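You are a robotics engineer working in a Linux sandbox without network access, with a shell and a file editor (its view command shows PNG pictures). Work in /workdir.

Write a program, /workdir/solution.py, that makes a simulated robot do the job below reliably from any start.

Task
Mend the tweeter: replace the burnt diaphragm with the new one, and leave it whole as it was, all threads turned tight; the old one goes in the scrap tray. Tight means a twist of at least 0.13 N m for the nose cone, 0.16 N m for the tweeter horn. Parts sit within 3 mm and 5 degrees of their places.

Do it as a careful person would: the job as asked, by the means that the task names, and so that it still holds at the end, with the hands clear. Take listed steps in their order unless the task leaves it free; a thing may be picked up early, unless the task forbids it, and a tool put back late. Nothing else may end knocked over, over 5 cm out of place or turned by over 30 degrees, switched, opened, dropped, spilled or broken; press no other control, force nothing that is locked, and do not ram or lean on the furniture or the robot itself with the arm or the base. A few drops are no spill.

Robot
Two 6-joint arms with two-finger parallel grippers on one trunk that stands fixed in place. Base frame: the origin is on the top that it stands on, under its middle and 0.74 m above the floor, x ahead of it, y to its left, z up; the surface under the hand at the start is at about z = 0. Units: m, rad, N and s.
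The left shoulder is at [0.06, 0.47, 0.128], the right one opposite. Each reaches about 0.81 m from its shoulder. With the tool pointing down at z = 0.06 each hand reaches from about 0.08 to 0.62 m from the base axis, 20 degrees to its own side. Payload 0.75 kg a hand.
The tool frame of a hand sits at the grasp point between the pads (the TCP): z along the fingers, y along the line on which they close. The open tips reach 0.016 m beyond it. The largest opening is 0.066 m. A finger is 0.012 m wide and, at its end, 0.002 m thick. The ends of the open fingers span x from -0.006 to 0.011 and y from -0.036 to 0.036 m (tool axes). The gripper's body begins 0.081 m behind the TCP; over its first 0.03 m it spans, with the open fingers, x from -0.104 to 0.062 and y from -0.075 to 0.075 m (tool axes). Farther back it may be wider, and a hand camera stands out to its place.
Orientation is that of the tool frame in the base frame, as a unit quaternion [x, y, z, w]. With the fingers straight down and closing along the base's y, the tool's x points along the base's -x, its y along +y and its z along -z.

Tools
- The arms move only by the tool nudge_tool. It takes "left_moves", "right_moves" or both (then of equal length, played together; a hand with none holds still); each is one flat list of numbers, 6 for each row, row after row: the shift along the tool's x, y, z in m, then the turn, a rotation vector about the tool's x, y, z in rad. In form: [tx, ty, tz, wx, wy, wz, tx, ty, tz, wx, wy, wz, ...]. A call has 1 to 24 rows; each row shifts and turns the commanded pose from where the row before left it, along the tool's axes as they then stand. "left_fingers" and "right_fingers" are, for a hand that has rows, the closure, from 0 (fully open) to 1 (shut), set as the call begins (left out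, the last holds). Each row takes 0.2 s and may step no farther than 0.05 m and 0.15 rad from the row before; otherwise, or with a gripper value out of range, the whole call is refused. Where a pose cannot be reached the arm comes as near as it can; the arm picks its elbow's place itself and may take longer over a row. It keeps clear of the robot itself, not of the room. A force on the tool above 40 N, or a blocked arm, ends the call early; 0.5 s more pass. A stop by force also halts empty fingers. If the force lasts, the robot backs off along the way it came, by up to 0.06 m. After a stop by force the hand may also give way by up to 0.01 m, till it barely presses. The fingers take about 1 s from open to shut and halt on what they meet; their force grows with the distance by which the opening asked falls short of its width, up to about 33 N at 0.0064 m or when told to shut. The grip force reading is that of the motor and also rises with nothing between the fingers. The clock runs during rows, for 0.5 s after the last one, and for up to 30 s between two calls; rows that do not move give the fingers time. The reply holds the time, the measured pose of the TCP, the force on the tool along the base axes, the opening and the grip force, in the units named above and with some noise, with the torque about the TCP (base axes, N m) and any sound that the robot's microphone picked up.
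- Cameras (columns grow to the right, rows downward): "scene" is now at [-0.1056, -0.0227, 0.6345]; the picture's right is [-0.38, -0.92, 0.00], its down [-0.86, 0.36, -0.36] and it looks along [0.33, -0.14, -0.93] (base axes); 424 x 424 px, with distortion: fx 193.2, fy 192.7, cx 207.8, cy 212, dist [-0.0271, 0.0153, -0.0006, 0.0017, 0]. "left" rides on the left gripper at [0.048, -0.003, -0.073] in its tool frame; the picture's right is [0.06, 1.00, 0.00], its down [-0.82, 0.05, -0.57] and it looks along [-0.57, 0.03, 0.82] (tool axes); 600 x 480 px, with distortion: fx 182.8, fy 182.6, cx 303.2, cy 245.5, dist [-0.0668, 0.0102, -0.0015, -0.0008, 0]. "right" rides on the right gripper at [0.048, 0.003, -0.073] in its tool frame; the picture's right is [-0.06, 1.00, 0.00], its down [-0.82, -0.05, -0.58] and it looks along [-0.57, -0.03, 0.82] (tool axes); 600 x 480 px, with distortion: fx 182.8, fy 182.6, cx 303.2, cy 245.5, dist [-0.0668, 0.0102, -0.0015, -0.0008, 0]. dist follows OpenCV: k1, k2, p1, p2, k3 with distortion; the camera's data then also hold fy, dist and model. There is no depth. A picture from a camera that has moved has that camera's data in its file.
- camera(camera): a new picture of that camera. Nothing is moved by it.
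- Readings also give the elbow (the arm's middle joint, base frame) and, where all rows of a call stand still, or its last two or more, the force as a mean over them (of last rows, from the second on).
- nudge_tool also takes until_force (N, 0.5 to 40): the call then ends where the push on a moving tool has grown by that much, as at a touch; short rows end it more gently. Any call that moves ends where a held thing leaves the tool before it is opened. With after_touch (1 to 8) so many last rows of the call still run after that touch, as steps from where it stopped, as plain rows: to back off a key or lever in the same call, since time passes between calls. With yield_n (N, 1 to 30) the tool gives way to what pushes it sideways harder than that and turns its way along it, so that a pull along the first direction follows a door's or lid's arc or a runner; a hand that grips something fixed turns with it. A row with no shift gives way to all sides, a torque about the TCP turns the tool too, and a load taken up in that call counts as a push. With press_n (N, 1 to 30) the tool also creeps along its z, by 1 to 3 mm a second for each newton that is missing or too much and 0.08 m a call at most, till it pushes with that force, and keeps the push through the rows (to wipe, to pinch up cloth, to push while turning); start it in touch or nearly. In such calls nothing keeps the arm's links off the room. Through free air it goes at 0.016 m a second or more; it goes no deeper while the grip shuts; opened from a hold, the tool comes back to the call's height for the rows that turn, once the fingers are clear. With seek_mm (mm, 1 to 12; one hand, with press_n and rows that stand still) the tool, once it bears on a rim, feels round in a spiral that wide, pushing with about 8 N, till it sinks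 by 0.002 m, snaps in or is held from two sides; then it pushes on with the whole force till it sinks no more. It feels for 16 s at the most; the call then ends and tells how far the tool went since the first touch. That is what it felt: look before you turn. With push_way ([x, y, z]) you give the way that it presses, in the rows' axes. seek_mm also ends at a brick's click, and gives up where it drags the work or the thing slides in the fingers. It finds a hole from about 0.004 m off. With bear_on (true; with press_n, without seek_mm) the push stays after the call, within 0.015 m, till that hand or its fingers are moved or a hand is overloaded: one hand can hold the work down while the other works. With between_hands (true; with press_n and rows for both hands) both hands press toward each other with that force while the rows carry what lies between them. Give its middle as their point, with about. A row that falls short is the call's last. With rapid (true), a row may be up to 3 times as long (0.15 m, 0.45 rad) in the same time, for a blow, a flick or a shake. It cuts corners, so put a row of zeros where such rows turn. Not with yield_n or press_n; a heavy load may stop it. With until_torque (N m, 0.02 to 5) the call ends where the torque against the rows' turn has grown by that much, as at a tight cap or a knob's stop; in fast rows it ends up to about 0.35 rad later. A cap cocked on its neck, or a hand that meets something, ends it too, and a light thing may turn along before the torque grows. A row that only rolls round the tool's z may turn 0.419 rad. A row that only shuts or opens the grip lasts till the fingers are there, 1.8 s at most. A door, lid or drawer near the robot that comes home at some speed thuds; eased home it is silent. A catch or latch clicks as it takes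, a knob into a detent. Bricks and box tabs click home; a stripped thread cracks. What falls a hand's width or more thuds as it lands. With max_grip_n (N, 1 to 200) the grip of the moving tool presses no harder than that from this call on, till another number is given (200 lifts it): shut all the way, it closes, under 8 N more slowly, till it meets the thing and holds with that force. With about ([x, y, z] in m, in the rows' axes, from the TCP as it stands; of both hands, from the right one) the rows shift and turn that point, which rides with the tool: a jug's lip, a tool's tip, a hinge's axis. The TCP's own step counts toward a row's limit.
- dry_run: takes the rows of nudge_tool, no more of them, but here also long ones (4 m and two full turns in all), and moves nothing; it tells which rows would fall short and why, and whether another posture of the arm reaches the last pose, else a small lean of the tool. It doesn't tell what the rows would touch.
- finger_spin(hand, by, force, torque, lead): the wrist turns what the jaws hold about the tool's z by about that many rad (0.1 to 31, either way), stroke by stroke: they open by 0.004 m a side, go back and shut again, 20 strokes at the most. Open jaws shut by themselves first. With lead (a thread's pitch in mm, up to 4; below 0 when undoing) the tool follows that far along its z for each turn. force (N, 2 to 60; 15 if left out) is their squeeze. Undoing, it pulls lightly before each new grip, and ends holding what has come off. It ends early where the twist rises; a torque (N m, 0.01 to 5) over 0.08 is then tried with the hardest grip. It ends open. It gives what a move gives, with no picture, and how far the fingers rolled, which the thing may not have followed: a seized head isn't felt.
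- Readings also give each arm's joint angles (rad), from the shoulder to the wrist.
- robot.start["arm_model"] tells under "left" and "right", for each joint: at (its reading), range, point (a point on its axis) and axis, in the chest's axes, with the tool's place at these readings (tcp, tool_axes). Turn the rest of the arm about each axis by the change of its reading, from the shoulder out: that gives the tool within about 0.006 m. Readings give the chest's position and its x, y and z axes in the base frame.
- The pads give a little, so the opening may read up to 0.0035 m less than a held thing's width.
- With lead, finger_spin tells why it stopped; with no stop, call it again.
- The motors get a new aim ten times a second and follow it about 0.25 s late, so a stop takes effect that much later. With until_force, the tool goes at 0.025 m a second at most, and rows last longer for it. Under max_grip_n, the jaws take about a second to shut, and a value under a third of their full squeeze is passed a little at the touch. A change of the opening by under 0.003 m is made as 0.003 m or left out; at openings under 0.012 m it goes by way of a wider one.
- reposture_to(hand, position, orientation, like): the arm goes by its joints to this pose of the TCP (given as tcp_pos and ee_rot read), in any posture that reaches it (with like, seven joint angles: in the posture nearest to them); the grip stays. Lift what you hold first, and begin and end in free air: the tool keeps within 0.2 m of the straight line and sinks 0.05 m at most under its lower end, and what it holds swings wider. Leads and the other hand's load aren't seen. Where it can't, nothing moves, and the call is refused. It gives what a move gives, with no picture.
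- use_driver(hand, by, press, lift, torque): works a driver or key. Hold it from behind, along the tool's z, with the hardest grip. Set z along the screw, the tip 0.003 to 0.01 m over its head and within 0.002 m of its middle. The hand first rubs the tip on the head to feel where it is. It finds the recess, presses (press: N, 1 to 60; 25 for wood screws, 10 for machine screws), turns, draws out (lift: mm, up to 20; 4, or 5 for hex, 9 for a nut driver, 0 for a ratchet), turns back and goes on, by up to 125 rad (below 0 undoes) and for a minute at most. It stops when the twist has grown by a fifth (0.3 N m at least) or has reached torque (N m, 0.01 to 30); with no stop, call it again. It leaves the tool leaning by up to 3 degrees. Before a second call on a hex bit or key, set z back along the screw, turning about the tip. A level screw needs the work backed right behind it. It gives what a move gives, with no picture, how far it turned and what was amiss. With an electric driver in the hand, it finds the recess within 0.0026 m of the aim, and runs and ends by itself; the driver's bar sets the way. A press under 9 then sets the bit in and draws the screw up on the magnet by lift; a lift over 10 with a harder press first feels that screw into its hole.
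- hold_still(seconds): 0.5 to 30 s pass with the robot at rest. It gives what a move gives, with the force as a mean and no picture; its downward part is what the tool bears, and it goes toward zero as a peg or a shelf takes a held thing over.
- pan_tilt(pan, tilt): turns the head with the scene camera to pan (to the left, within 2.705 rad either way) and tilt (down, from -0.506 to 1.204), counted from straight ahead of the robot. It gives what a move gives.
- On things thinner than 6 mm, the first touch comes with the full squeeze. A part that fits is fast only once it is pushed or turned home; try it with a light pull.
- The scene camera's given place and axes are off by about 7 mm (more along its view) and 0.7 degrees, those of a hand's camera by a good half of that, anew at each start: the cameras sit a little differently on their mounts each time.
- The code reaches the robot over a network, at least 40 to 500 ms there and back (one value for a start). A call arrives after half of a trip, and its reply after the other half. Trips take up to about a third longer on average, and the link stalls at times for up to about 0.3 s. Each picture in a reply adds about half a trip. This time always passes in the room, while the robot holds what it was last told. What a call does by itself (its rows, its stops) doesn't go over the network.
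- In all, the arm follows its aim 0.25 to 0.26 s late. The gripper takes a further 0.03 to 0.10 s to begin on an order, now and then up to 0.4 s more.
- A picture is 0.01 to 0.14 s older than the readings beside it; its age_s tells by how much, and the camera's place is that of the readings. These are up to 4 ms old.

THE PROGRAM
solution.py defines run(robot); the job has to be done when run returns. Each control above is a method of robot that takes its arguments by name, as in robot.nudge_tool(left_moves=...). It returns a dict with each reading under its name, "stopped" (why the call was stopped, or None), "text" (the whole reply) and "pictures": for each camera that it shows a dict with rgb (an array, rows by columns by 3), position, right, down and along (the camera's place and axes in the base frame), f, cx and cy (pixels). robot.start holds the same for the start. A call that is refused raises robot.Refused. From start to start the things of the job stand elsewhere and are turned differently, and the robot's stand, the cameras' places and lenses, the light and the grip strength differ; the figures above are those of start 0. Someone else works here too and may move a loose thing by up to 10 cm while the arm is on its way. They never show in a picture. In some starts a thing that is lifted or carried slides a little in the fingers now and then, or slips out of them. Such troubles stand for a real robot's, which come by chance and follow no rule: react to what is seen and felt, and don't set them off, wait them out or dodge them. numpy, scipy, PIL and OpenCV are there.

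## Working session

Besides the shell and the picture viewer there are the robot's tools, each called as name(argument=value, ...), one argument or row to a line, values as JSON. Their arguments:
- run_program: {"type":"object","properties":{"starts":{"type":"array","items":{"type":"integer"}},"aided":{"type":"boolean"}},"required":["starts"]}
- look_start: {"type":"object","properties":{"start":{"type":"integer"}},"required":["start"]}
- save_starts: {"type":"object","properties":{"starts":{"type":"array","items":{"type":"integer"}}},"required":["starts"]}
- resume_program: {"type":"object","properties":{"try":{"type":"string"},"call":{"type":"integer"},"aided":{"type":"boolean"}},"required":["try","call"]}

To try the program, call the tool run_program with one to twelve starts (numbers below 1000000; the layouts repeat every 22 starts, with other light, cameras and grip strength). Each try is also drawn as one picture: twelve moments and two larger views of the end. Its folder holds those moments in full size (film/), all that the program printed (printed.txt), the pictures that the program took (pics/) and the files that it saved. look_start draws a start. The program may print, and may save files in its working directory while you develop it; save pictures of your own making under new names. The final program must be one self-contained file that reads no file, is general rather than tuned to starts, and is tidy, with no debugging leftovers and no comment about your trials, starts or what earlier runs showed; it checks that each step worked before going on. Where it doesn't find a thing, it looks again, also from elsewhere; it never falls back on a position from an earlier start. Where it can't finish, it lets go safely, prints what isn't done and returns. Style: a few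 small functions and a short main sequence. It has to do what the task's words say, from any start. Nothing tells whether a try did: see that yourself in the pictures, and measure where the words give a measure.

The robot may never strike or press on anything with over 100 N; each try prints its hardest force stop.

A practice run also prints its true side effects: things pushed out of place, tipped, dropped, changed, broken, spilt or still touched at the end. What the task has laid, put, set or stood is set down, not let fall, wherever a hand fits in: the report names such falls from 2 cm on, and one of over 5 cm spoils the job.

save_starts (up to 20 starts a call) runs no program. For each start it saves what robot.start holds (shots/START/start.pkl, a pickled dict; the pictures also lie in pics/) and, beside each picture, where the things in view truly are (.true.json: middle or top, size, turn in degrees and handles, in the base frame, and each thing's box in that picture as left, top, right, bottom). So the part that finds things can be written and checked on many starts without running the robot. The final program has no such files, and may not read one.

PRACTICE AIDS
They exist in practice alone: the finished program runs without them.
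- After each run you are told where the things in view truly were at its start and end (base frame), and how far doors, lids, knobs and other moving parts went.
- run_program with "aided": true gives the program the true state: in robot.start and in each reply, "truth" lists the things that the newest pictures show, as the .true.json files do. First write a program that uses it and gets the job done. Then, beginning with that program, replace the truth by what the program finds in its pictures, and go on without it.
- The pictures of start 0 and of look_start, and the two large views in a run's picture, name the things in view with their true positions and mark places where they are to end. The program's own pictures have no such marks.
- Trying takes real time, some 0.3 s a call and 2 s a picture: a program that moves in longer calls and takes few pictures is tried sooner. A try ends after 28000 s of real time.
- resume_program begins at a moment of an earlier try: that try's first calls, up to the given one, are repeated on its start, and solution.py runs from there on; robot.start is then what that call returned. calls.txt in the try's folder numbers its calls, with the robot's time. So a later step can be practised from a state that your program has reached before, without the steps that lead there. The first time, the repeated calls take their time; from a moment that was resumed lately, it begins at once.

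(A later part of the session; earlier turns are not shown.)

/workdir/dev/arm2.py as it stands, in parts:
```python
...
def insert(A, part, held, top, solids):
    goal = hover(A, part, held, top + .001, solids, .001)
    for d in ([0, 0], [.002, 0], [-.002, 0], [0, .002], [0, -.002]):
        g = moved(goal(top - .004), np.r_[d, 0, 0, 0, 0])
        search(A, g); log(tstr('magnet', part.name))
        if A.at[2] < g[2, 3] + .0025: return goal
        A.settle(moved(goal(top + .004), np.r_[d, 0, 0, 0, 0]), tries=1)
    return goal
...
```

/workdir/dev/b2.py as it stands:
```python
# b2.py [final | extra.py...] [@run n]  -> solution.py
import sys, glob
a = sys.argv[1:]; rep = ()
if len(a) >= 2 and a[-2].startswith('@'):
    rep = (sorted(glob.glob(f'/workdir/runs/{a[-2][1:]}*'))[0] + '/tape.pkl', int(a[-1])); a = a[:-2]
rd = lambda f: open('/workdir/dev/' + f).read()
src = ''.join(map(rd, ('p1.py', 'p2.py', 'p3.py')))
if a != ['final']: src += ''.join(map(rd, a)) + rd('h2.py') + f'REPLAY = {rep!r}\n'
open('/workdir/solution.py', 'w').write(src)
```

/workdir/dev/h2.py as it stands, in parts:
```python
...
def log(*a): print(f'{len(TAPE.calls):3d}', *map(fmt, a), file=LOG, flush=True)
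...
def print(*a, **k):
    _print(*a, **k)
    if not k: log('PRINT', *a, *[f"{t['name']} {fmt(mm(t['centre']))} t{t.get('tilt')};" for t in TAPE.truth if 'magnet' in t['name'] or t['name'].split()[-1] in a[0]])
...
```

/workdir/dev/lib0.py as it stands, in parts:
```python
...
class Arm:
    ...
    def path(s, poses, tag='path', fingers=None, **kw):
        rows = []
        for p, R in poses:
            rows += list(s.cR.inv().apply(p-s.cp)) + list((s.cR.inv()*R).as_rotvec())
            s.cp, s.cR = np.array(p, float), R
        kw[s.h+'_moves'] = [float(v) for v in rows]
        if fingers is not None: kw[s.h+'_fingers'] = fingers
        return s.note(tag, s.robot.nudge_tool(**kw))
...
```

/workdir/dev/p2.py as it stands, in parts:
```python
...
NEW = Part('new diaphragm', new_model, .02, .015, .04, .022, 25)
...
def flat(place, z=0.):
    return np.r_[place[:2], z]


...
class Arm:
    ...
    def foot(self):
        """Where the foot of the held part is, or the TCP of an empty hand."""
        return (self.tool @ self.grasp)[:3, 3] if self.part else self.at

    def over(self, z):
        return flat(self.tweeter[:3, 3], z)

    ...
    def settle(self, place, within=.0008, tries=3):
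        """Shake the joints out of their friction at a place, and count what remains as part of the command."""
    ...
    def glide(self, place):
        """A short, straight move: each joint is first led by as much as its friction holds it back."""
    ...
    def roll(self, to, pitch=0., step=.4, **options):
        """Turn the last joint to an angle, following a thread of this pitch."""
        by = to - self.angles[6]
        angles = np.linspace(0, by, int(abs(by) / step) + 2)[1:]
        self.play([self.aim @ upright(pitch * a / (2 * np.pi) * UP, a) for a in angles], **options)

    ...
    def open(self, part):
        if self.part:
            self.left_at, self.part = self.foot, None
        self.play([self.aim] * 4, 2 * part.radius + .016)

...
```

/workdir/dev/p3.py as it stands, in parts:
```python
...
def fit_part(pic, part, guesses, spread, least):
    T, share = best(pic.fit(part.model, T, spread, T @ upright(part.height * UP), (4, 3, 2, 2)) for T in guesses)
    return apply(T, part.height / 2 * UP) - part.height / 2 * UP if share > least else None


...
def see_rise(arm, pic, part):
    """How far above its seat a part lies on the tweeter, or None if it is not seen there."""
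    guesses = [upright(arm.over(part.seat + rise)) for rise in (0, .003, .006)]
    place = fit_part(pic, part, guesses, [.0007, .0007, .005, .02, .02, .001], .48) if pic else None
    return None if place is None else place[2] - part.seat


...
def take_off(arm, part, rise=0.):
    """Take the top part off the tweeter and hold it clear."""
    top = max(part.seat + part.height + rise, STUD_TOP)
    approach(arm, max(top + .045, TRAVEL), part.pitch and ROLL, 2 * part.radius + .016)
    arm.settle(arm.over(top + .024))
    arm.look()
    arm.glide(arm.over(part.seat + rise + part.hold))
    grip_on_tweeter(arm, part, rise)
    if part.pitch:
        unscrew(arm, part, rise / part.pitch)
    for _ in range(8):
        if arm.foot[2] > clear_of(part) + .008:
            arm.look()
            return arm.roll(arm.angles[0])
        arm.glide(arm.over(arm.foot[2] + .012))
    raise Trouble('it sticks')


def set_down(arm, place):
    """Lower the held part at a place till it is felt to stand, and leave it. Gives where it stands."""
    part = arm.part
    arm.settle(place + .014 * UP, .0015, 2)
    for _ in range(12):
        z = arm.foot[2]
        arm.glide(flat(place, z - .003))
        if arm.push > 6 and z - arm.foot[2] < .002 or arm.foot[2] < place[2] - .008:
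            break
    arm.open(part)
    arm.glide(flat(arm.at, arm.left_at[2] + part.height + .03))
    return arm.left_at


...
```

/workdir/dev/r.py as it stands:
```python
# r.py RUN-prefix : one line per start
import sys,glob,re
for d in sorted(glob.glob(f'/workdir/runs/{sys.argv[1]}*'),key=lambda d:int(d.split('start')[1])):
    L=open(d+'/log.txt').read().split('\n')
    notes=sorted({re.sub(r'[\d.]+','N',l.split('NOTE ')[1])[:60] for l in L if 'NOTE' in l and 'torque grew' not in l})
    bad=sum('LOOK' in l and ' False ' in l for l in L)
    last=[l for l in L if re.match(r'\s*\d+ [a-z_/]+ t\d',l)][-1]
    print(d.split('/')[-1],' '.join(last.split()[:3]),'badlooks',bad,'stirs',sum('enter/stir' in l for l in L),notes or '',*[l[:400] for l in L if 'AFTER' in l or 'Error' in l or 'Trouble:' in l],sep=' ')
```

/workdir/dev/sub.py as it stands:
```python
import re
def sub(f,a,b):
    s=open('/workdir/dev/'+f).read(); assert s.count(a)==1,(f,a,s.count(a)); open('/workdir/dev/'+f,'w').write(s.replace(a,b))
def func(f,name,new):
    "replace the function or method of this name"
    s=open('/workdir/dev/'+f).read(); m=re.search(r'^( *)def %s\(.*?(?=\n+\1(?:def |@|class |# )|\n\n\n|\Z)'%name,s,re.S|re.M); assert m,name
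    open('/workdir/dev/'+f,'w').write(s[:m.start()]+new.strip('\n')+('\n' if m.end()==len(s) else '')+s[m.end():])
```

```bash
cd /workdir && python3 - <<'E'
import glob,re,numpy as np
free=[];cont=[];fin=[]
for d in sorted(glob.glob('/workdir/runs/023*')):
    seq=[]
    for l in open(d+'/log.txt'):
        m=re.match(r'\s*(\d+) (\S*set_down/\S+) t\d+ . (foot|tcp) \[\S+ \S+ (\S+)\].* F \[(\S+) (\S+) (\S+)\].*TRUE (....) \[\S+ \S+ (\S+)\] y\d+ t(\d+)',l)
        if not m: continue
        if m[3]=='foot': seq.append((m[2].split('/')[-1],float(m[4]),float(m[7]),float(m[9])-(3.5 if m[8]=='burn' else 0),float(m[5]),float(m[6]),int(m[10])))
        elif seq:
            for a,b in zip(seq,seq[1:]):
                if b[0]=='glide': (free if b[3]>1.2 else cont).append((a[1]-b[1],b[2]))
            fin.append((m[8],seq[-1][1],seq[-1][2],seq[-1][3],round(np.hypot(*seq[-1][4:6])),seq[-1][6])); seq=[]
free=np.array(free);cont=np.array(cont)
print('free moved',np.percentile(free[:,0],[0,5,50,95,100]),'push',np.percentile(free[:,1],[0,5,50,95,99,100]))
print('contact',sorted(map(tuple,cont.round(1).tolist()),key=lambda c:c[1]))
for n in('horn','nose','bush','burn'): print(n,[f[1:] for f in fin if f[0]==n])
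E
```

```text
free moved [1.8  2.71 4.   5.1  5.4 ] push [-1.1    0.2    1.9    2.9    3.278  3.6  ]
contact [(3.7, 0.4), (4.4, 1.0), (4.4, 1.9), (2.8, 2.4), (3.6, 2.4), (4.0, 2.5), (4.7, 2.7), (3.8, 2.7), (3.8, 2.7), (3.8, 3.8), (2.0, 3.9), (3.0, 3.9), (3.9, 4.0), (1.1, 4.0), (4.3, 4.2), (4.2, 4.3), (4.0, 4.9), (2.3, 4.9), (2.7, 5.2), (2.9, 5.3), (4.6, 5.3), (1.8, 5.6), (1.9, 5.6), (4.2, 5.7), (3.6, 5.8), (2.8, 5.9), (3.5, 5.9), (1.7, 6.1), (1.9, 6.1), (3.7, 6.4), (3.1, 6.4), (3.9, 7.3), (0.2, 7.4), (2.1, 7.7), (0.0, 8.0), (0.1, 8.8), (0.2, 8.9), (2.3, 9.2), (0.0, 9.4), (2.7, 9.5), (2.5, 9.6), (0.0, 9.8), (1.8, 9.9), (0.1, 10.2), (2.8, 10.5), (1.4, 10.5), (1.1, 10.9), (3.3, 11.2), (0.2, 11.3), (2.6, 11.5), (2.4, 11.7), (2.1, 12.1), (0.1, 12.2), (3.2, 12.4), (1.3, 12.6), (1.5, 13.2), (1.2, 13.3), (0.2, 13.6), (0.8, 13.6), (0.1, 13.7), (1.0, 14.0), (0.2, 14.2), (0.1, 14.6), (0.9, 14.7), (0.1, 15.0), (0.7, 15.1), (2.0, 15.3), (0.3, 15.8), (2.0, 16.1), (0.3, 16.6), (3.7, 17.3), (0.1, 17.3), (0.3, 17.4), (1.2, 17.6), (0.1, 18.4), (1.1, 18.4), (0.2, 18.8), (0.7, 18.9), (0.6, 19.3), (0.9, 19.4), (0.3, 19.5), (0.8, 20.1), (0.5, 21.2), (1.0, 21.3), (0.3, 21.3), (1.3, 21.9), (0.8, 22.2), (-0.1, 22.4), (0.9, 22.4)]
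horn [(-2.5, 21.3, 0.0, 6, 0), (1.6, 17.6, 0.0, 4, 0), (3.1, 8.9, 0.0, 1, 0), (1.2, 11.3, 0.0, 3, 0), (-0.9, 18.4, 0.0, 1, 0), (1.7, 9.8, 0.0, 2, 0), (1.4, 19.4, 0.0, 4, 0), (0.0, 19.3, 0.0, 12, 0), (0.1, 13.6, 0.0, 2, 1), (-2.0, 17.4, 0.0, 4, 0), (-1.3, 15.1, 0.0, 1, 0), (-0.1, 13.3, 0.0, 5, 0)]
nose [(-1.6, 12.2, 0.0, 4, 0), (1.0, 13.6, 0.0, 7, 0), (4.9, 18.8, 0.0, 4, 1), (1.6, 10.9, 0.0, 2, 0), (-1.0, 14.7, 0.0, 3, 0), (2.4, 10.2, 0.0, 5, 0), (0.9, 14.6, 0.0, 4, 0), (-1.2, 15.8, 0.0, 5, 0), (-0.9, 14.2, 0.0, 1, 0), (-1.3, 13.7, 0.0, 2, 0), (-0.2, 6.1, 0.0, 2, 1), (-1.9, 15.0, 0.0, 6, 0)]
bush [(0.2, 6.1, 0.5, 5, 0), (0.8, 8.8, 0.5, 1, 1), (1.9, 7.4, 0.5, 3, 0), (0.8, 9.9, 0.5, 2, 1), (-1.1, 21.3, 0.5, 5, 0), (2.6, 17.3, 0.5, 4, 0), (0.1, 16.6, 0.5, 4, 1), (1.2, 9.4, 0.5, 8, 0), (-0.5, 19.5, 0.5, 5, 0), (-1.0, 8.0, 0.5, 1, 1), (0.4, 15.3, 0.5, 2, 1), (-0.8, 10.5, 0.5, 4, 0)]
burn [(3.2, 20.1, 0.0, 3, 0), (8.1, 14.0, 0.0, 3, 0), (5.7, 21.2, 0.0, 4, 0), (4.7, 22.4, 0.0, 5, 0), (3.7, 22.4, 0.0, 5, 0), (5.4, 12.6, 0.0, 5, 0), (4.3, 21.9, 0.0, 7, 0), (3.7, 16.1, 0.0, 4, 0), (4.5, 13.2, 1.0, 2, 1), (3.2, 22.2, 0.0, 6, 0), (4.0, 18.4, 0.0, 4, 0), (3.6, 18.9, 0.0, 2, 0)]
```

```bash
cd /workdir/dev && cat > /tmp/ed.py <<'E'
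import sys; sys.path.insert(0,'/workdir/dev')
from sub import *
sub('p3.py',"""    for _ in range(12):
        z = arm.foot[2]
        arm.glide(flat(place, z - .003))
        if arm.push > 6 and z - arm.foot[2] < .002 or arm.foot[2] < place[2] - .008:
            break
""","""    for _ in range(15):
        arm.glide(flat(place, arm.foot[2] - .0025))
        if arm.push > 5.5 or arm.foot[2] < place[2] - .008:
            break
""")
sub('p3.py',"""    place = fit_part(pic, part, guesses, [.0007, .0007, .005, .02, .02, .001], .48) if pic else None
""","""    tilt = .1 if part is NEW else .02
    place = fit_part(pic, part, guesses, [.0007, .0007, .005, tilt, tilt, .001], .48) if pic else None
""")
sub('p3.py',"""    arm.settle(arm.over(top + .024))
""","""    if rise and not part.pitch:  # A grip from the side sets a disc level that has jammed aslant.
        arm.roll(arm.angles[6] - np.pi / 2)
    arm.settle(arm.over(top + .024))
""")
E
python3 /tmp/ed.py && python3 b2.py
```

```text
(no output)
```

run_program(
  starts=[54,76,98,142,33,26,27,28,29,31,122,127],
  aided=true,
)

```text
start 54: the program ran to its end; ended at 875 s after 387 calls; force stops 0; side effects: none; picture: runs/024_start54/film.png
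truly, at the start (base frame, m): tweeter magnet middle [0.16, 0.009, 0.037], turned -116.0 degrees; new diaphragm middle [0.172, 0.23, 0.016], turned 23.0 degrees; brass bush middle [0.16, 0.009, 0.06], turned -116.0 degrees; nose cone middle [0.16, 0.009, 0.082], turned -116.0 degrees; tweeter horn middle [0.16, 0.009, 0.067], turned -116.0 degrees; burnt diaphragm middle [0.16, 0.009, 0.047], turned -116.0 degrees; scrap top [0.175, -0.236, 0.004], turned -62.0 degrees; tweeter leaflet middle [0.404, -0.069, 0.133], turned -91.0 degrees; scrap tray middle [0.175, -0.236, 0.014], turned -62.0 degrees; peg board middle [0.16, 0.269, 0.008], turned -120.0 degrees; blue t-shirt middle [0.367, 0.528, 0.044], its own corners (two of the hem, then the upper outer ends) [[0.359, 0.622, 0.003], [0.386, 0.518, 0.002], [0.239, 0.609, 0.012], [0.427, 0.597, 0.001]], the middle of its top edge [0.336, 0.418, 0.005], 12% lying open
truly, at the end (base frame, m): tweeter magnet middle [0.154, -0.012, 0.037], turned -109.0 degrees; new diaphragm middle [0.154, -0.012, 0.047], turned 75.0 degrees; brass bush middle [0.154, -0.012, 0.06], turned -120.0 degrees; nose cone middle [0.154, -0.012, 0.082], turned -61.0 degrees; tweeter horn middle [0.154, -0.012, 0.067], turned 87.0 degrees; burnt diaphragm middle [0.171, -0.238, 0.012], turned -35.0 degrees; scrap top [0.175, -0.236, 0.004], turned -62.0 degrees; blue t-shirt middle [0.367, 0.528, 0.044], its own corners (two of the hem, then the upper outer ends) [[0.359, 0.622, 0.003], [0.386, 0.518, 0.002], [0.239, 0.609, 0.012], [0.427, 0.597, 0.001]], the middle of its top edge [0.336, 0.418, 0.005], 12% lying open; peg board middle [0.16, 0.269, 0.008], turned -120.0 degrees; scrap tray middle [0.175, -0.236, 0.014], turned -62.0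 degrees; tweeter leaflet middle [0.404, -0.069, 0.133], turned -91.0 degrees
The tweeter is mended.

start 76: the program ran to its end; ended at 900 s after 399 calls; force stops 0; side effects: none; picture: runs/024_start76/film.png
truly, at the start (base frame, m): tweeter magnet middle [0.16, 0.009, 0.037], turned -116.0 degrees; new diaphragm middle [0.173, 0.23, 0.016], turned 23.0 degrees; nose cone middle [0.16, 0.009, 0.082], turned -116.0 degrees; tweeter horn middle [0.16, 0.009, 0.067], turned -116.0 degrees; scrap top [0.175, -0.236, 0.004], turned -63.0 degrees; tweeter leaflet middle [0.404, -0.069, 0.133], turned -91.0 degrees; scrap tray middle [0.175, -0.236, 0.014], turned -63.0 degrees; peg board middle [0.161, 0.269, 0.008], turned -120.0 degrees; blue t-shirt middle [0.368, 0.528, 0.044], its own corners (two of the hem, then the upper outer ends) [[0.36, 0.622, 0.003], [0.386, 0.518, 0.002], [0.239, 0.609, 0.012], [0.427, 0.597, 0.001]], the middle of its top edge [0.336, 0.418, 0.005], 12% lying open
truly, at the end (base frame, m): tweeter magnet middle [0.158, -0.003, 0.037], turned -120.0 degrees; new diaphragm middle [0.158, -0.004, 0.047], turned 91.0 degrees; nose cone middle [0.158, -0.003, 0.082], turned -40.0 degrees; tweeter horn middle [0.158, -0.003, 0.067], turned 105.0 degrees; burnt diaphragm middle [0.174, -0.237, 0.012], turned -51.0 degrees; scrap top [0.175, -0.236, 0.004], turned -63.0 degrees; blue t-shirt middle [0.368, 0.528, 0.044], its own corners (two of the hem, then the upper outer ends) [[0.36, 0.622, 0.003], [0.386, 0.518, 0.002], [0.239, 0.609, 0.012], [0.427, 0.597, 0.001]], the middle of its top edge [0.336, 0.418, 0.005], 12% lying open; peg board middle [0.161, 0.269, 0.008], turned -120.0 degrees; scrap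 tray middle [0.175, -0.236, 0.014], turned -63.0 degrees; tweeter leaflet middle [0.404, -0.069, 0.133], turned -91.0 degrees
The tweeter is mended.

start 98: the program ran to its end; ended at 1179 s after 522 calls; force stops 0; side effects: none; picture: runs/024_start98/film.png
truly, at the start (base frame, m): tweeter magnet middle [0.16, 0.009, 0.037], turned -116.0 degrees; new diaphragm middle [0.173, 0.23, 0.016], turned 23.0 degrees; nose cone middle [0.16, 0.009, 0.082], turned -116.0 degrees; tweeter horn middle [0.16, 0.009, 0.067], turned -116.0 degrees; scrap top [0.175, -0.236, 0.004], turned -63.0 degrees; tweeter leaflet middle [0.404, -0.069, 0.133], turned -91.0 degrees; peg board middle [0.161, 0.269, 0.008], turned -120.0 degrees; scrap tray middle [0.175, -0.236, 0.014], turned -63.0 degrees; blue t-shirt middle [0.368, 0.528, 0.044], its own corners (two of the hem, then the upper outer ends) [[0.36, 0.622, 0.003], [0.386, 0.518, 0.002], [0.239, 0.609, 0.012], [0.427, 0.597, 0.001]], the middle of its top edge [0.336, 0.418, 0.005], 12% lying open
truly, at the end (base frame, m): tweeter magnet middle [0.159, -0.021, 0.037], turned -125.0 degrees; new diaphragm middle [0.159, -0.022, 0.047], turned 68.0 degrees; nose cone middle [0.159, -0.021, 0.082], turned 53.0 degrees; tweeter horn middle [0.159, -0.021, 0.067], turned 103.0 degrees; burnt diaphragm middle [0.174, -0.236, 0.012], turned -51.0 degrees; scrap top [0.175, -0.236, 0.004], turned -63.0 degrees; blue t-shirt middle [0.368, 0.528, 0.044], its own corners (two of the hem, then the upper outer ends) [[0.36, 0.622, 0.003], [0.386, 0.518, 0.002], [0.239, 0.609, 0.012], [0.427, 0.597, 0.001]], the middle of its top edge [0.336, 0.418, 0.005], 12% lying open; peg board middle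 [0.161, 0.269, 0.008], turned -120.0 degrees; scrap tray middle [0.175, -0.236, 0.014], turned -63.0 degrees; tweeter leaflet middle [0.404, -0.069, 0.133], turned -91.0 degrees
Trouble with the nose cone: it has slipped out of the fingers.
The tweeter is mended.

start 142: the program ran to its end; ended at 1241 s after 458 calls; force stops 0; side effects: none; picture: runs/024_start142/film.png
truly, at the start (base frame, m): tweeter magnet middle [0.16, 0.009, 0.037], turned -116.0 degrees; new diaphragm middle [0.173, 0.23, 0.016], turned 23.0 degrees; nose cone middle [0.16, 0.009, 0.082], turned -116.0 degrees; tweeter horn middle [0.16, 0.009, 0.067], turned -116.0 degrees; scrap top [0.175, -0.236, 0.004], turned -63.0 degrees; tweeter leaflet middle [0.404, -0.069, 0.133], turned -91.0 degrees; scrap tray middle [0.175, -0.236, 0.014], turned -63.0 degrees; peg board middle [0.161, 0.269, 0.008], turned -120.0 degrees; blue t-shirt middle [0.368, 0.528, 0.044], its own corners (two of the hem, then the upper outer ends) [[0.36, 0.622, 0.003], [0.386, 0.518, 0.002], [0.239, 0.609, 0.012], [0.427, 0.597, 0.001]], the middle of its top edge [0.336, 0.418, 0.005], 12% lying open
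truly, at the end (base frame, m): tweeter magnet middle [0.146, -0.017, 0.037], turned -108.0 degrees; new diaphragm middle [0.146, -0.018, 0.047], turned 104.0 degrees; nose cone middle [0.146, -0.017, 0.082], turned -23.0 degrees; tweeter horn middle [0.146, -0.017, 0.067], turned 112.0 degrees; burnt diaphragm middle [0.174, -0.238, 0.012], turned -39.0 degrees; scrap top [0.175, -0.236, 0.004], turned -63.0 degrees; blue t-shirt middle [0.368, 0.528, 0.044], its own corners (two of the hem, then the upper outer ends) [[0.36, 0.622, 0.003], [0.386, 0.518, 0.002], [0.239, 0.609, 0.012], [0.427, 0.597, 0.001]], the middle of its top edge [0.336, 0.418, 0.005], 12% lying open; peg board middle [0.161, 0.269, 0.008], turned -120.0 degrees; scrap tray middle [0.175, -0.236, 0.014], turned -63.0 degrees; tweeter leaflet middle [0.404, -0.069, 0.133], turned -91.0 degrees
Trouble with the bush: it does not go on.
The tweeter is mended.

start 33: the program ran to its end; ended at 824 s after 376 calls; force stops 0; side effects: none; picture: runs/024_start33/film.png
truly, at the start (base frame, m): tweeter magnet middle [0.222, -0.039, 0.037], turned -91.0 degrees; new diaphragm middle [0.105, 0.151, 0.013], turned 0.0 degrees; brass bush middle [0.222, -0.039, 0.06], turned -91.0 degrees; nose cone middle [0.222, -0.039, 0.082], turned -91.0 degrees; tweeter horn middle [0.222, -0.039, 0.067], turned -91.0 degrees; burnt diaphragm middle [0.222, -0.039, 0.047], turned -91.0 degrees; scrap top [0.128, -0.205, 0.004], turned -94.0 degrees; tweeter leaflet middle [0.405, 0.061, 0.133], turned -90.0 degrees; peg board middle [0.189, 0.236, 0.008], turned -86.0 degrees; scrap tray middle [0.128, -0.205, 0.014], turned -94.0 degrees
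truly, at the end (base frame, m): tweeter magnet middle [0.212, -0.047, 0.037], turned -88.0 degrees; new diaphragm middle [0.212, -0.047, 0.047], turned -65.0 degrees; nose cone middle [0.212, -0.047, 0.082], turned -28.0 degrees; tweeter horn middle [0.212, -0.047, 0.067], turned 136.0 degrees; burnt diaphragm middle [0.127, -0.205, 0.012], turned -138.0 degrees; scrap top [0.128, -0.205, 0.004], turned -94.0 degrees; blue t-shirt middle [0.368, 0.528, 0.044], its own corners (two of the hem, then the upper outer ends) [[0.36, 0.622, 0.003], [0.386, 0.518, 0.002], [0.239, 0.609, 0.012], [0.427, 0.597, 0.001]], the middle of its top edge [0.336, 0.418, 0.005], 12% lying open; peg board middle [0.189, 0.236, 0.008], turned -86.0 degrees; scrap tray middle [0.128, -0.205, 0.014], turned -94.0 degrees; tweeter leaflet middle [0.405, 0.061, 0.133], turned -90.0 degrees
The tweeter is mended.

start 26: the program ran to its end; ended at 882 s after 395 calls; force stops 0; side effects: none; picture: runs/024_start26/film.png
truly, at the start (base frame, m): tweeter magnet middle [0.15, -0.012, 0.037], turned -115.0 degrees; new diaphragm middle [0.177, 0.165, 0.016], turned 24.0 degrees; nose cone middle [0.15, -0.012, 0.082], turned -115.0 degrees; tweeter horn middle [0.15, -0.012, 0.067], turned -115.0 degrees; scrap top [0.16, -0.193, 0.004], turned -89.0 degrees; tweeter leaflet middle [0.391, -0.008, 0.133], turned -90.0 degrees; scrap tray middle [0.16, -0.193, 0.014], turned -89.0 degrees; peg board middle [0.102, 0.25, 0.008], turned -90.0 degrees; blue t-shirt middle [0.367, 0.528, 0.044], its own corners (two of the hem, then the upper outer ends) [[0.359, 0.622, 0.003], [0.386, 0.518, 0.002], [0.239, 0.609, 0.012], [0.427, 0.597, 0.001]], the middle of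 its top edge [0.336, 0.418, 0.005], 12% lying open
truly, at the end (base frame, m): tweeter magnet middle [0.144, -0.028, 0.037], turned -115.0 degrees; new diaphragm middle [0.144, -0.028, 0.047], turned -23.0 degrees; nose cone middle [0.144, -0.028, 0.082], turned -39.0 degrees; tweeter horn middle [0.144, -0.028, 0.067], turned 103.0 degrees; burnt diaphragm middle [0.161, -0.191, 0.012], turned -157.0 degrees; scrap top [0.16, -0.193, 0.004], turned -89.0 degrees; blue t-shirt middle [0.367, 0.528, 0.044], its own corners (two of the hem, then the upper outer ends) [[0.359, 0.622, 0.003], [0.386, 0.518, 0.002], [0.239, 0.609, 0.012], [0.427, 0.597, 0.001]], the middle of its top edge [0.336, 0.418, 0.005], 12% lying open; scrap tray middle [0.16, -0.193, 0.014], turned -89.0 degrees; peg board middle [0.102, 0.25, 0.008], turned -90.0 degrees
The tweeter is mended.

start 27: the program ran to its end; ended at 976 s after 403 calls; force stops 0; side effects: none; picture: runs/024_start27/film.png
truly, at the start (base frame, m): tweeter magnet middle [0.203, 0.024, 0.037], turned -83.0 degrees; new diaphragm middle [0.145, 0.167, 0.016], turned -131.0 degrees; nose cone middle [0.203, 0.024, 0.082], turned -83.0 degrees; tweeter horn middle [0.203, 0.024, 0.067], turned -83.0 degrees; burnt diaphragm middle [0.203, 0.024, 0.047], turned -83.0 degrees; scrap top [0.201, -0.264, 0.004], turned -74.0 degrees; tweeter leaflet middle [0.394, 0.043, 0.133], turned -89.0 degrees; scrap tray middle [0.201, -0.264, 0.014], turned -74.0 degrees; peg board middle [0.147, 0.253, 0.008], turned -74.0 degrees; blue t-shirt middle [0.367, 0.528, 0.044], its own corners (two of the hem, then the upper outer ends) [[0.359, 0.622, 0.003], [0.386, 0.518, 0.002], [0.239,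 0.609, 0.012], [0.427, 0.597, 0.001]], the middle of its top edge [0.336, 0.418, 0.005], 12% lying open
truly, at the end (base frame, m): tweeter magnet middle [0.191, 0.008, 0.037], turned -78.0 degrees; new diaphragm middle [0.191, 0.007, 0.047], turned -174.0 degrees; brass bush middle [0.19, 0.007, 0.06], turned -62.0 degrees; nose cone middle [0.191, 0.008, 0.082], turned 25.0 degrees; tweeter horn middle [0.191, 0.008, 0.067], turned 110.0 degrees; burnt diaphragm middle [0.2, -0.264, 0.012], turned -25.0 degrees; scrap top [0.201, -0.264, 0.004], turned -74.0 degrees; blue t-shirt middle [0.367, 0.528, 0.044], its own corners (two of the hem, then the upper outer ends) [[0.359, 0.622, 0.003], [0.386, 0.518, 0.002], [0.239, 0.609, 0.012], [0.427, 0.597, 0.001]], the middle of its top edge [0.336, 0.418, 0.005], 12% lying open; scrap tray middle [0.201, -0.264, 0.014], turned -74.0 degrees; peg board middle [0.146, 0.254, 0.008], turned -74.0 degrees; tweeter leaflet middle [0.394, 0.043, 0.133], turned -89.0 degrees
The tweeter is mended.

start 28: the program ran to its end; ended at 1068 s after 397 calls; force stops 0; side effects: none; picture: runs/024_start28/film.png
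truly, at the start (base frame, m): tweeter magnet middle [0.162, -0.026, 0.037], turned -60.0 degrees; new diaphragm middle [0.144, 0.213, 0.016], turned 18.0 degrees; nose cone middle [0.162, -0.026, 0.082], turned -60.0 degrees; tweeter horn middle [0.162, -0.026, 0.067], turned -60.0 degrees; scrap top [0.139, -0.251, 0.004], turned -79.0 degrees; tweeter leaflet middle [0.403, 0.022, 0.133], turned -93.0 degrees; scrap tray middle [0.139, -0.251, 0.014], turned -79.0 degrees; peg board middle [0.156, 0.259, 0.008], turned -110.0 degrees
truly, at the end (base frame, m): tweeter magnet middle [0.156, -0.037, 0.037], turned -58.0 degrees; new diaphragm middle [0.157, -0.036, 0.047], turned -36.0 degrees; nose cone middle [0.156, -0.037, 0.082], turned 2.0 degrees; tweeter horn middle [0.156, -0.037, 0.067], turned 132.0 degrees; burnt diaphragm middle [0.141, -0.25, 0.012], turned 25.0 degrees; scrap top [0.139, -0.25, 0.004], turned -79.0 degrees; blue t-shirt middle [0.368, 0.528, 0.044], its own corners (two of the hem, then the upper outer ends) [[0.36, 0.622, 0.003], [0.386, 0.518, 0.002], [0.239, 0.609, 0.012], [0.427, 0.597, 0.001]], the middle of its top edge [0.336, 0.418, 0.005], 12% lying open; peg board middle [0.156, 0.259, 0.008], turned -110.0 degrees; scrap tray middle [0.139, -0.25, 0.014], turned -79.0 degrees
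The tweeter is mended.

start 29: the program ran to its end; ended at 1133 s after 480 calls; force stops 0; side effects: none; picture: runs/024_start29/film.png
truly, at the start (base frame, m): tweeter magnet middle [0.152, -0.129, 0.037], turned -82.0 degrees; new diaphragm middle [0.104, 0.121, 0.016], turned -163.0 degrees; nose cone middle [0.152, -0.129, 0.082], turned -82.0 degrees; tweeter horn middle [0.152, -0.129, 0.067], turned -82.0 degrees; scrap top [0.115, -0.304, 0.004], turned -94.0 degrees; blue t-shirt middle [0.368, 0.428, 0.044], its own corners (two of the hem, then the upper outer ends) [[0.36, 0.522, 0.003], [0.386, 0.418, 0.002], [0.239, 0.509, 0.012], [0.427, 0.497, 0.001]], the middle of its top edge [0.336, 0.318, 0.005], 12% lying open; tweeter leaflet middle [0.392, -0.12, 0.133], turned -97.0 degrees; scrap tray middle [0.115, -0.304, 0.014], turned -94.0 degrees
truly, at the end (base frame, m): tweeter magnet middle [0.159, -0.156, 0.037], turned -88.0 degrees; new diaphragm middle [0.159, -0.156, 0.047], turned 88.0 degrees; nose cone middle [0.159, -0.156, 0.082], turned -84.0 degrees; tweeter horn middle [0.159, -0.156, 0.067], turned 134.0 degrees; burnt diaphragm middle [0.113, -0.303, 0.012], turned 34.0 degrees; scrap top [0.113, -0.303, 0.004], turned -93.0 degrees; blue t-shirt middle [0.368, 0.429, 0.043], its own corners (two of the hem, then the upper outer ends) [[0.36, 0.522, 0.003], [0.386, 0.418, 0.002], [0.238, 0.508, 0.012], [0.427, 0.497, 0.001]], the middle of its top edge [0.336, 0.318, 0.005], 12% lying open; scrap tray middle [0.113, -0.303, 0.014], turned -93.0 degrees; tweeter leaflet middle [0.397, -0.116, 0.133], turned -95.0 degrees; peg board middle [0.103, 0.167, 0.008], turned -89.0 degrees
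Trouble with the nose cone: it has slipped out of the fingers.
The tweeter is mended.

start 31: the program ran to its end; ended at 835 s after 371 calls; force stops 0; side effects: none; picture: runs/024_start31/film.png
truly, at the start (base frame, m): tweeter magnet middle [0.157, -0.09, 0.037], turned -126.0 degrees; new diaphragm middle [0.102, 0.172, 0.016], turned -159.0 degrees; nose cone middle [0.157, -0.09, 0.082], turned -126.0 degrees; tweeter horn middle [0.157, -0.09, 0.067], turned -126.0 degrees; scrap top [0.123, -0.29, 0.004], turned -115.0 degrees; blue t-shirt middle [0.368, 0.428, 0.044], its own corners (two of the hem, then the upper outer ends) [[0.36, 0.522, 0.003], [0.386, 0.418, 0.002], [0.239, 0.509, 0.012], [0.427, 0.497, 0.001]], the middle of its top edge [0.336, 0.318, 0.005], 12% lying open; tweeter leaflet middle [0.403, -0.141, 0.133], turned -88.0 degrees; scrap tray middle [0.123, -0.29, 0.014], turned -115.0 degrees; peg board middle [0.158, 0.199, 0.008], turned -57.0 degrees
truly, at the end (base frame, m): tweeter magnet middle [0.152, -0.093, 0.037], turned -128.0 degrees; new diaphragm middle [0.151, -0.093, 0.047], turned 102.0 degrees; nose cone middle [0.152, -0.093, 0.082], turned -53.0 degrees; tweeter horn middle [0.152, -0.093, 0.067], turned 105.0 degrees; burnt diaphragm middle [0.124, -0.29, 0.012], turned -22.0 degrees; scrap top [0.123, -0.29, 0.004], turned -115.0 degrees; blue t-shirt middle [0.368, 0.429, 0.043], its own corners (two of the hem, then the upper outer ends) [[0.36, 0.522, 0.003], [0.386, 0.418, 0.002], [0.238, 0.508, 0.012], [0.427, 0.497, 0.001]], the middle of its top edge [0.336, 0.318, 0.005], 12% lying open; scrap tray middle [0.123, -0.29, 0.014], turned -115.0 degrees; tweeter leaflet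 middle [0.403, -0.141, 0.133], turned -88.0 degrees; peg board middle [0.158, 0.199, 0.008], turned -57.0 degrees
The tweeter is mended.

start 122: the program ran to its end; ended at 826 s after 380 calls; force stops 0; side effects: none; picture: runs/024_start122/film.png
truly, at the start (base frame, m): tweeter magnet middle [0.227, -0.036, 0.037], turned -89.0 degrees; new diaphragm middle [0.11, 0.165, 0.016], turned -104.0 degrees; nose cone middle [0.227, -0.036, 0.082], turned -89.0 degrees; tweeter horn middle [0.227, -0.036, 0.067], turned -89.0 degrees; burnt diaphragm middle [0.227, -0.036, 0.047], turned -89.0 degrees; scrap top [0.193, -0.241, 0.004], turned -90.0 degrees; tweeter leaflet middle [0.406, 0.006, 0.133], turned -90.0 degrees; scrap tray middle [0.193, -0.241, 0.014], turned -90.0 degrees; peg board middle [0.136, 0.219, 0.008], turned -104.0 degrees
truly, at the end (base frame, m): tweeter magnet middle [0.225, -0.045, 0.037], turned -91.0 degrees; new diaphragm middle [0.225, -0.045, 0.047], turned -172.0 degrees; brass bush middle [0.225, -0.044, 0.06], turned -85.0 degrees; nose cone middle [0.225, -0.045, 0.082], turned -13.0 degrees; tweeter horn middle [0.225, -0.045, 0.067], turned 131.0 degrees; burnt diaphragm middle [0.193, -0.243, 0.012], turned -18.0 degrees; scrap top [0.193, -0.241, 0.004], turned -90.0 degrees; blue t-shirt middle [0.367, 0.479, 0.043], its own corners (two of the hem, then the upper outer ends) [[0.359, 0.572, 0.003], [0.386, 0.468, 0.002], [0.238, 0.558, 0.012], [0.427, 0.547, 0.001]], the middle of its top edge [0.336, 0.368, 0.005], 12% lying open; scrap tray middle [0.193, -0.241, 0.014], turned -90.0 degrees; peg board middle [0.14, 0.215, 0.008], turned -104.0 degrees
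The tweeter is mended.

start 127: the program ran to its end; ended at 947 s after 383 calls; force stops 0; side effects: none; picture: runs/024_start127/film.png
truly, at the start (base frame, m): tweeter magnet middle [0.203, -0.012, 0.037], turned -100.0 degrees; new diaphragm middle [0.092, 0.161, 0.016], turned -155.0 degrees; nose cone middle [0.203, -0.012, 0.082], turned -100.0 degrees; tweeter horn middle [0.203, -0.012, 0.067], turned -100.0 degrees; burnt diaphragm middle [0.203, -0.012, 0.047], turned -100.0 degrees; scrap top [0.154, -0.215, 0.004], turned -60.0 degrees; tweeter leaflet middle [0.4, -0.004, 0.133], turned -88.0 degrees; scrap tray middle [0.154, -0.215, 0.014], turned -60.0 degrees; peg board middle [0.154, 0.229, 0.008], turned -106.0 degrees; blue t-shirt middle [0.367, 0.528, 0.044], its own corners (two of the hem, then the upper outer ends) [[0.359, 0.622, 0.003], [0.386, 0.518, 0.002], [0.239, 0.609, 0.012], [0.427, 0.597, 0.001]], the middle of its top edge [0.336, 0.418, 0.005], 12% lying open
truly, at the end (base frame, m): tweeter magnet middle [0.198, -0.02, 0.037], turned -98.0 degrees; new diaphragm middle [0.199, -0.02, 0.047], turned 152.0 degrees; nose cone middle [0.198, -0.02, 0.082], turned -42.0 degrees; tweeter horn middle [0.198, -0.02, 0.067], turned 118.0 degrees; burnt diaphragm middle [0.152, -0.215, 0.012], turned -25.0 degrees; scrap top [0.154, -0.215, 0.004], turned -60.0 degrees; blue t-shirt middle [0.367, 0.528, 0.044], its own corners (two of the hem, then the upper outer ends) [[0.359, 0.622, 0.003], [0.386, 0.518, 0.002], [0.239, 0.609, 0.012], [0.427, 0.597, 0.001]], the middle of its top edge [0.336, 0.418, 0.005], 12% lying open; peg board middle [0.154, 0.229, 0.008], turned -106.0 degrees; scrap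 tray middle [0.154, -0.215, 0.014], turned -60.0 degrees
The tweeter is mended.
```

```bash
cd /workdir
python3 dev/r.py 024 | sed -E 's/ [0-9]+ AFTER.*//' | cut -c1-160; for s in 98 29; do echo; n=$(grep -n "PRINT Trouble" runs/024_start$s/log.txt | head -1 | cut -d: -f1); sed -n "$((n-22)),$((n+14))p" runs/024_start$s/log.txt | grep -v -E "FIT tweeter|LOOK" | sed -E 's/tilt \[[^]]*\]//; s/lag \[[^]]*\]//' | cut -c1-170; done
```

```text
024_start26 393 rest/travel/settle t881 badlooks 0 stirs 4 
024_start27 401 rest/travel/settle t975 badlooks 0 stirs 4 
024_start28 395 rest/travel/settle t1066 badlooks 0 stirs 6 
024_start29 478 rest/travel/settle t1131 badlooks 2 stirs 5 ['stopped in row N (right hand): the held thing left the tool;']
024_start31 369 rest/travel/settle t834 badlooks 0 stirs 4 
024_start33 374 rest/travel/settle t823 badlooks 0 stirs 4 
024_start54 385 rest/travel/settle t873 badlooks 5 stirs 4 
024_start76 397 rest/travel/settle t899 badlooks 0 stirs 6 
024_start98 520 rest/travel/settle t1177 badlooks 1 stirs 9 ['stopped in row N (right hand): the held thing left the tool;']
024_start122 378 rest/travel/settle t824 badlooks 0 stirs 6 
024_start127 381 rest/travel/settle t945 badlooks 1 stirs 4 
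024_start142 456 rest/travel/settle t1239 badlooks 0 stirs 11 

339 run_down/regrip/open t749 r tcp [0.4 -2.3 84.1]   q6 2.848 F [-1.2 -1.3 -0.6] Tz 0.04 w 35.8 0.1 TRUE nose [0 0 68] y172 t0 my-118  
340 run_down/regrip/roll t753 r tcp [0.8 -1.5 85.7]   q6 -2.833 F [-1.1 -2 -0.4] Tz -0.06 w 35.8 0.1 TRUE nose [0 0 68] y172 t0 my-118  
342 regrip/grip_on_tweeter/settle t756 r tcp [0.5 0.3 84.5]   q6 -2.827 F [1.2 6.3 0.4] Tz -0.01 w 35.8 0 TRUE nose [0 0 68] y172 t0 my-118  
343 regrip/grip_on_tweeter/grip t758 r tcp [0.2 0.4 84.6]   q6 -2.827 F [1.3 5.6 -0.6] Tz -0.02 w 18.7 33.1 TRUE nose [0 0 68] y172 t0 my-118  
344 put_on/run_down/roll t762 r foot [-0.4 -2.5 67.6]   q6 2.831 F [-0.7 -4.6 -0.6] Tz 0.08 w 18.7 33.1 TRUE nose [0 0 67] y206 t0 my-117  
345 run_down/regrip/open t764 r tcp [-0.2 -0.7 84.2]   q6 2.843 F [-1.2 -2.4 -0.9] Tz 0.12 w 35.8 0.2 TRUE nose [0 0 67] y206 t0 my-117  
346 run_down/regrip/roll t768 r tcp [0.3 0 85.1]   q6 -2.843 F [-0.9 0.2 0] Tz -0.05 w 35.8 0.1 TRUE nose [0 0 67] y206 t0 my-117  
348 regrip/grip_on_tweeter/settle t771 r tcp [0.1 -0.9 84.7]   q6 -2.843 F [-0.7 -2 -2.3] Tz 0.01 w 35.8 0 TRUE nose [0 0 67] y206 t0 my-117  
349 regrip/grip_on_tweeter/grip t772 r tcp [0.1 0.3 84.8]   q6 -2.843 F [1 4.4 0.2] Tz 0.03 w 18.4 32.6 TRUE nose [0 0 67] y206 t0 my-117  
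350 put_on/run_down/roll t776 r foot [0.4 -0.9 66.5]   q6 2.836 F [0.5 0.4 -0.6] Tz 0.09 w 18.4 32.8 TRUE nose [0 0 66] y240 t0 my-117  
351 run_down/regrip/open t778 r tcp [-0.4 -1 84.4]   q6 2.841 F [-1.4 -4 -1.6] Tz 0.1 w 36.4 0 TRUE nose [0 0 66] y239 t0 my-117  
352 run_down/regrip/roll t781 r tcp [0.3 0 84.5]   q6 -2.833 F [0.4 3 0.1] Tz -0.01 w 36.4 0 TRUE nose [0 0 66] y239 t0 my-117  
354 regrip/grip_on_tweeter/grip t782 r tcp [0.4 0.4 84.4]   q6 -2.843 F [0.2 5 0.7] Tz -0.06 w 18.5 33.4 TRUE nose [0 0 66] y239 t0 my-117  
355 put_on/run_down/roll t790 r foot [0 1.1 66.2]   q6 -0.955 F [-0.2 5.3 0] Tz 0.09 w 18.4 33 TRUE nose [0 0 66] y132 t0 my-117  
356 put_on/run_down/roll t796 r foot [1 0.9 66]   q6 0.937 F [1.7 2.8 0.3] Tz 0.22 w 18.4 33 TRUE nose [0 0 66] y27 t0 my-117  
357 put_on/run_down/roll t802 r foot [-5.8 4.8 68.7]   q6 2.421 F [-1.6 1.8 -1.1] Tz 0.08 w 0 23.4 TRUE nose [0 0 66] y17 t0 my-120 STOP stopped in row 19 (right hand): t
357 PRINT Trouble with the nose cone: it has slipped out of the fingers. tweeter magnet [162 -10 37] t0; nose cone [162 -10 82] t0;
358 move/let_go/open t804 r tcp [-6.4 5.5 86.8]   q6 2.416 F [0.6 2.5 1] Tz -0.06 w 36 0.1 TRUE nose [0 0 66] y17 t0 my-120  
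359 move/let_go/travel t807 r tcp [-5.8 3.6 122.4]   q6 1.389 F [-0.4 0.8 -2.4] Tz -0.08 w 36 0.2 TRUE nose [0 0 66] y17 t0 my-120  
360 let_go/travel/settle t810 r tcp [-6.8 5.4 128.2]   q6 1.389 F [0.6 4.4 -1] Tz 0 w 36 0 TRUE nose [0 0 66] y17 t0 my-120  
361 take_again/approach/travel t811 r tcp [-2.4 -0.6 130.9]   q6 1.389 F [0.7 0.2 -2.7] Tz 0.01 w 36 0.1 TRUE nose [0 0 66] y17 t0 my-120  
362 approach/travel/settle t814 r tcp [-0.9 0.1 137]   q6 1.386 F [-0.6 -3.5 -1.4] Tz 0 w 36 0 TRUE nose [0 0 66] y17 t0 my-120  
364 find_tweeter/viewpoints/travel t816 r tcp [-0.1 1.6 194.1]   q6 1.389 F [-2.1 -9.8 -3.5] Tz 0.06 w 36 0.1 TRUE nose [0 0 66] y17 t0 my-120  
365 viewpoints/travel/settle t819 r tcp [0.5 -0.4 187.4]   q6 1.391 F [0.2 4.3 0.9] Tz 0 w 36 0 TRUE nose [0 0 66] y17 t0 my-120  
367 approach/find_tweeter/settle t824 r tcp [-3.4 8.5 161.5]   q6 1.389 F [-0.2 1.5 0.2] Tz 0 w 36 0 TRUE nose [0 0 66] y17 t0 my-120  

300 run_down/regrip/roll t687 r tcp [0.2 0.8 85.4]   q6 -2.847 F [0 -0.2 -0.1] Tz -0.09 w 35.8 0.1 TRUE nose [0 0 68] y351 t0 my-80  
302 regrip/grip_on_tweeter/settle t690 r tcp [0.2 0.1 85.9]   q6 -2.847 F [1.5 1 -0.4] Tz -0.03 w 35.8 0.1 TRUE nose [0 0 68] y351 t0 my-80  
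303 regrip/grip_on_tweeter/grip t691 r tcp [-0.1 -0.2 85.9]   q6 -2.847 F [-0.2 -0.6 0.6] Tz -0.05 w 18.7 32.4 TRUE nose [0 0 68] y352 t0 my-80  
304 put_on/run_down/roll t697 r foot [-0.2 -1.6 67.3]   q6 2.84 F [-1.1 -4.4 3.1] Tz 0.11 w 18.6 33.2 TRUE nose [0 0 67] y24 t0 my-80  
305 run_down/regrip/open t699 r tcp [-0.1 -1.8 85.1]   q6 2.841 F [0.9 -0.3 -0.7] Tz -0.01 w 35.5 0.1 TRUE nose [0 0 67] y24 t0 my-80  
306 run_down/regrip/roll t703 r tcp [-0.1 0.5 85.2]   q6 -2.829 F [0.3 -0.6 0.5] Tz -0.07 w 35.5 0.1 TRUE nose [0 0 67] y24 t0 my-80  
308 regrip/grip_on_tweeter/settle t706 r tcp [-0.3 0 83.6]   q6 -2.819 F [0 1.2 0.1] Tz -0.03 w 35.5 0.1 TRUE nose [0 0 67] y24 t0 my-80  
309 regrip/grip_on_tweeter/grip t708 r tcp [0 0.3 83.3]   q6 -2.819 F [0.6 0.5 -0.1] Tz -0.04 w 17.8 33 TRUE nose [0 0 67] y24 t0 my-80  
310 put_on/run_down/roll t714 r foot [-1.7 -2.2 66.3]   q6 2.833 F [-0.3 -2.9 2.8] Tz 0.08 w 17.8 33.4 TRUE nose [0 0 66] y58 t0 my-78  
311 run_down/regrip/open t716 r tcp [-0.9 0.1 82.2]   q6 2.836 F [0.2 1.2 -0.7] Tz 0.07 w 35.7 0.1 TRUE nose [0 0 66] y58 t0 my-78  
312 run_down/regrip/roll t719 r tcp [-0.5 0.2 82.3]   q6 -2.829 F [0.3 2.8 -0.4] Tz -0.08 w 35.7 0.1 TRUE nose [0 0 66] y58 t0 my-78  
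314 regrip/grip_on_tweeter/settle t723 r tcp [0 0.1 84]   q6 -2.829 F [-0.9 -0.2 -0.6] Tz -0.01 w 35.7 0 TRUE nose [0 0 66] y58 t0 my-78  
315 regrip/grip_on_tweeter/grip t724 r tcp [0.2 0.2 84]   q6 -2.831 F [-0.1 -2.2 0.5] Tz -0.02 w 18.6 33.1 TRUE nose [0 0 66] y58 t0 my-78  
316 put_on/run_down/roll t732 r foot [-0.3 1.8 66.2]   q6 -0.941 F [1.9 4.4 0.7] Tz 0.05 w 18.6 33 TRUE nose [0 0 66] y311 t0 my-78  
317 put_on/run_down/roll t740 r foot [0.6 0.4 66.1]   q6 0.949 F [1.7 1.3 0.2] Tz 0.21 w 18.2 32.9 TRUE nose [0 0 66] y211 t0 my-78  
318 put_on/run_down/roll t749 r foot [-4.1 6.2 68.4]   q6 2.452 F [-0.2 0.7 0.5] Tz -0.04 w 0 25.6 TRUE nose [0 0 66] y201 t0 my-82 STOP stopped in row 20 (right hand): t
318 PRINT Trouble with the nose cone: it has slipped out of the fingers. tweeter magnet [150 -146 37] t0; nose cone [150 -146 82] t0;
319 move/let_go/open t751 r tcp [-4.2 6.1 86.1]   q6 2.447 F [0.5 0.1 -0.1] Tz -0.05 w 36 0 TRUE nose [0 0 66] y201 t0 my-82  
320 move/let_go/travel t753 r tcp [-3.3 3.5 125]   q6 2.073 F [0.7 -0.2 -2.7] Tz -0.08 w 36 0.1 TRUE nose [0 0 66] y201 t0 my-82  
321 let_go/travel/settle t756 r tcp [-3.9 4.9 129]   q6 2.07 F [-0.6 -1.4 -0.8] Tz -0.04 w 36 0.1 TRUE nose [0 0 66] y201 t0 my-82  
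322 take_again/approach/travel t758 r tcp [-3.1 1.2 132.4]   q6 2.07 F [0.3 3.5 -2] Tz -0.04 w 36 0.1 TRUE nose [0 0 66] y201 t0 my-82  
323 approach/travel/settle t761 r tcp [0.5 0.8 138.1]   q6 2.066 F [-0.1 0.3 -0.6] Tz -0.06 w 36 0 TRUE nose [0 0 66] y201 t0 my-82  
325 find_tweeter/viewpoints/travel t763 r tcp [-0.2 -2.3 186.4]   q6 2.066 F [0.1 -0.5 -3.6] Tz -0.04 w 36 0.1 TRUE nose [0 0 66] y201 t0 my-82  
326 viewpoints/travel/settle t766 r tcp [-0.1 -1.2 190.3]   q6 2.058 F [0.3 0.6 0.2] Tz 0.01 w 36 0.1 TRUE nose [0 0 66] y201 t0 my-82  
328 approach/find_tweeter/settle t771 r tcp [-4.7 8.1 159.9]   q6 2.056 F [0.1 2.5 0.6] Tz -0.02 w 36 0.2 TRUE nose [0 0 66] y201 t0 my-82  
```

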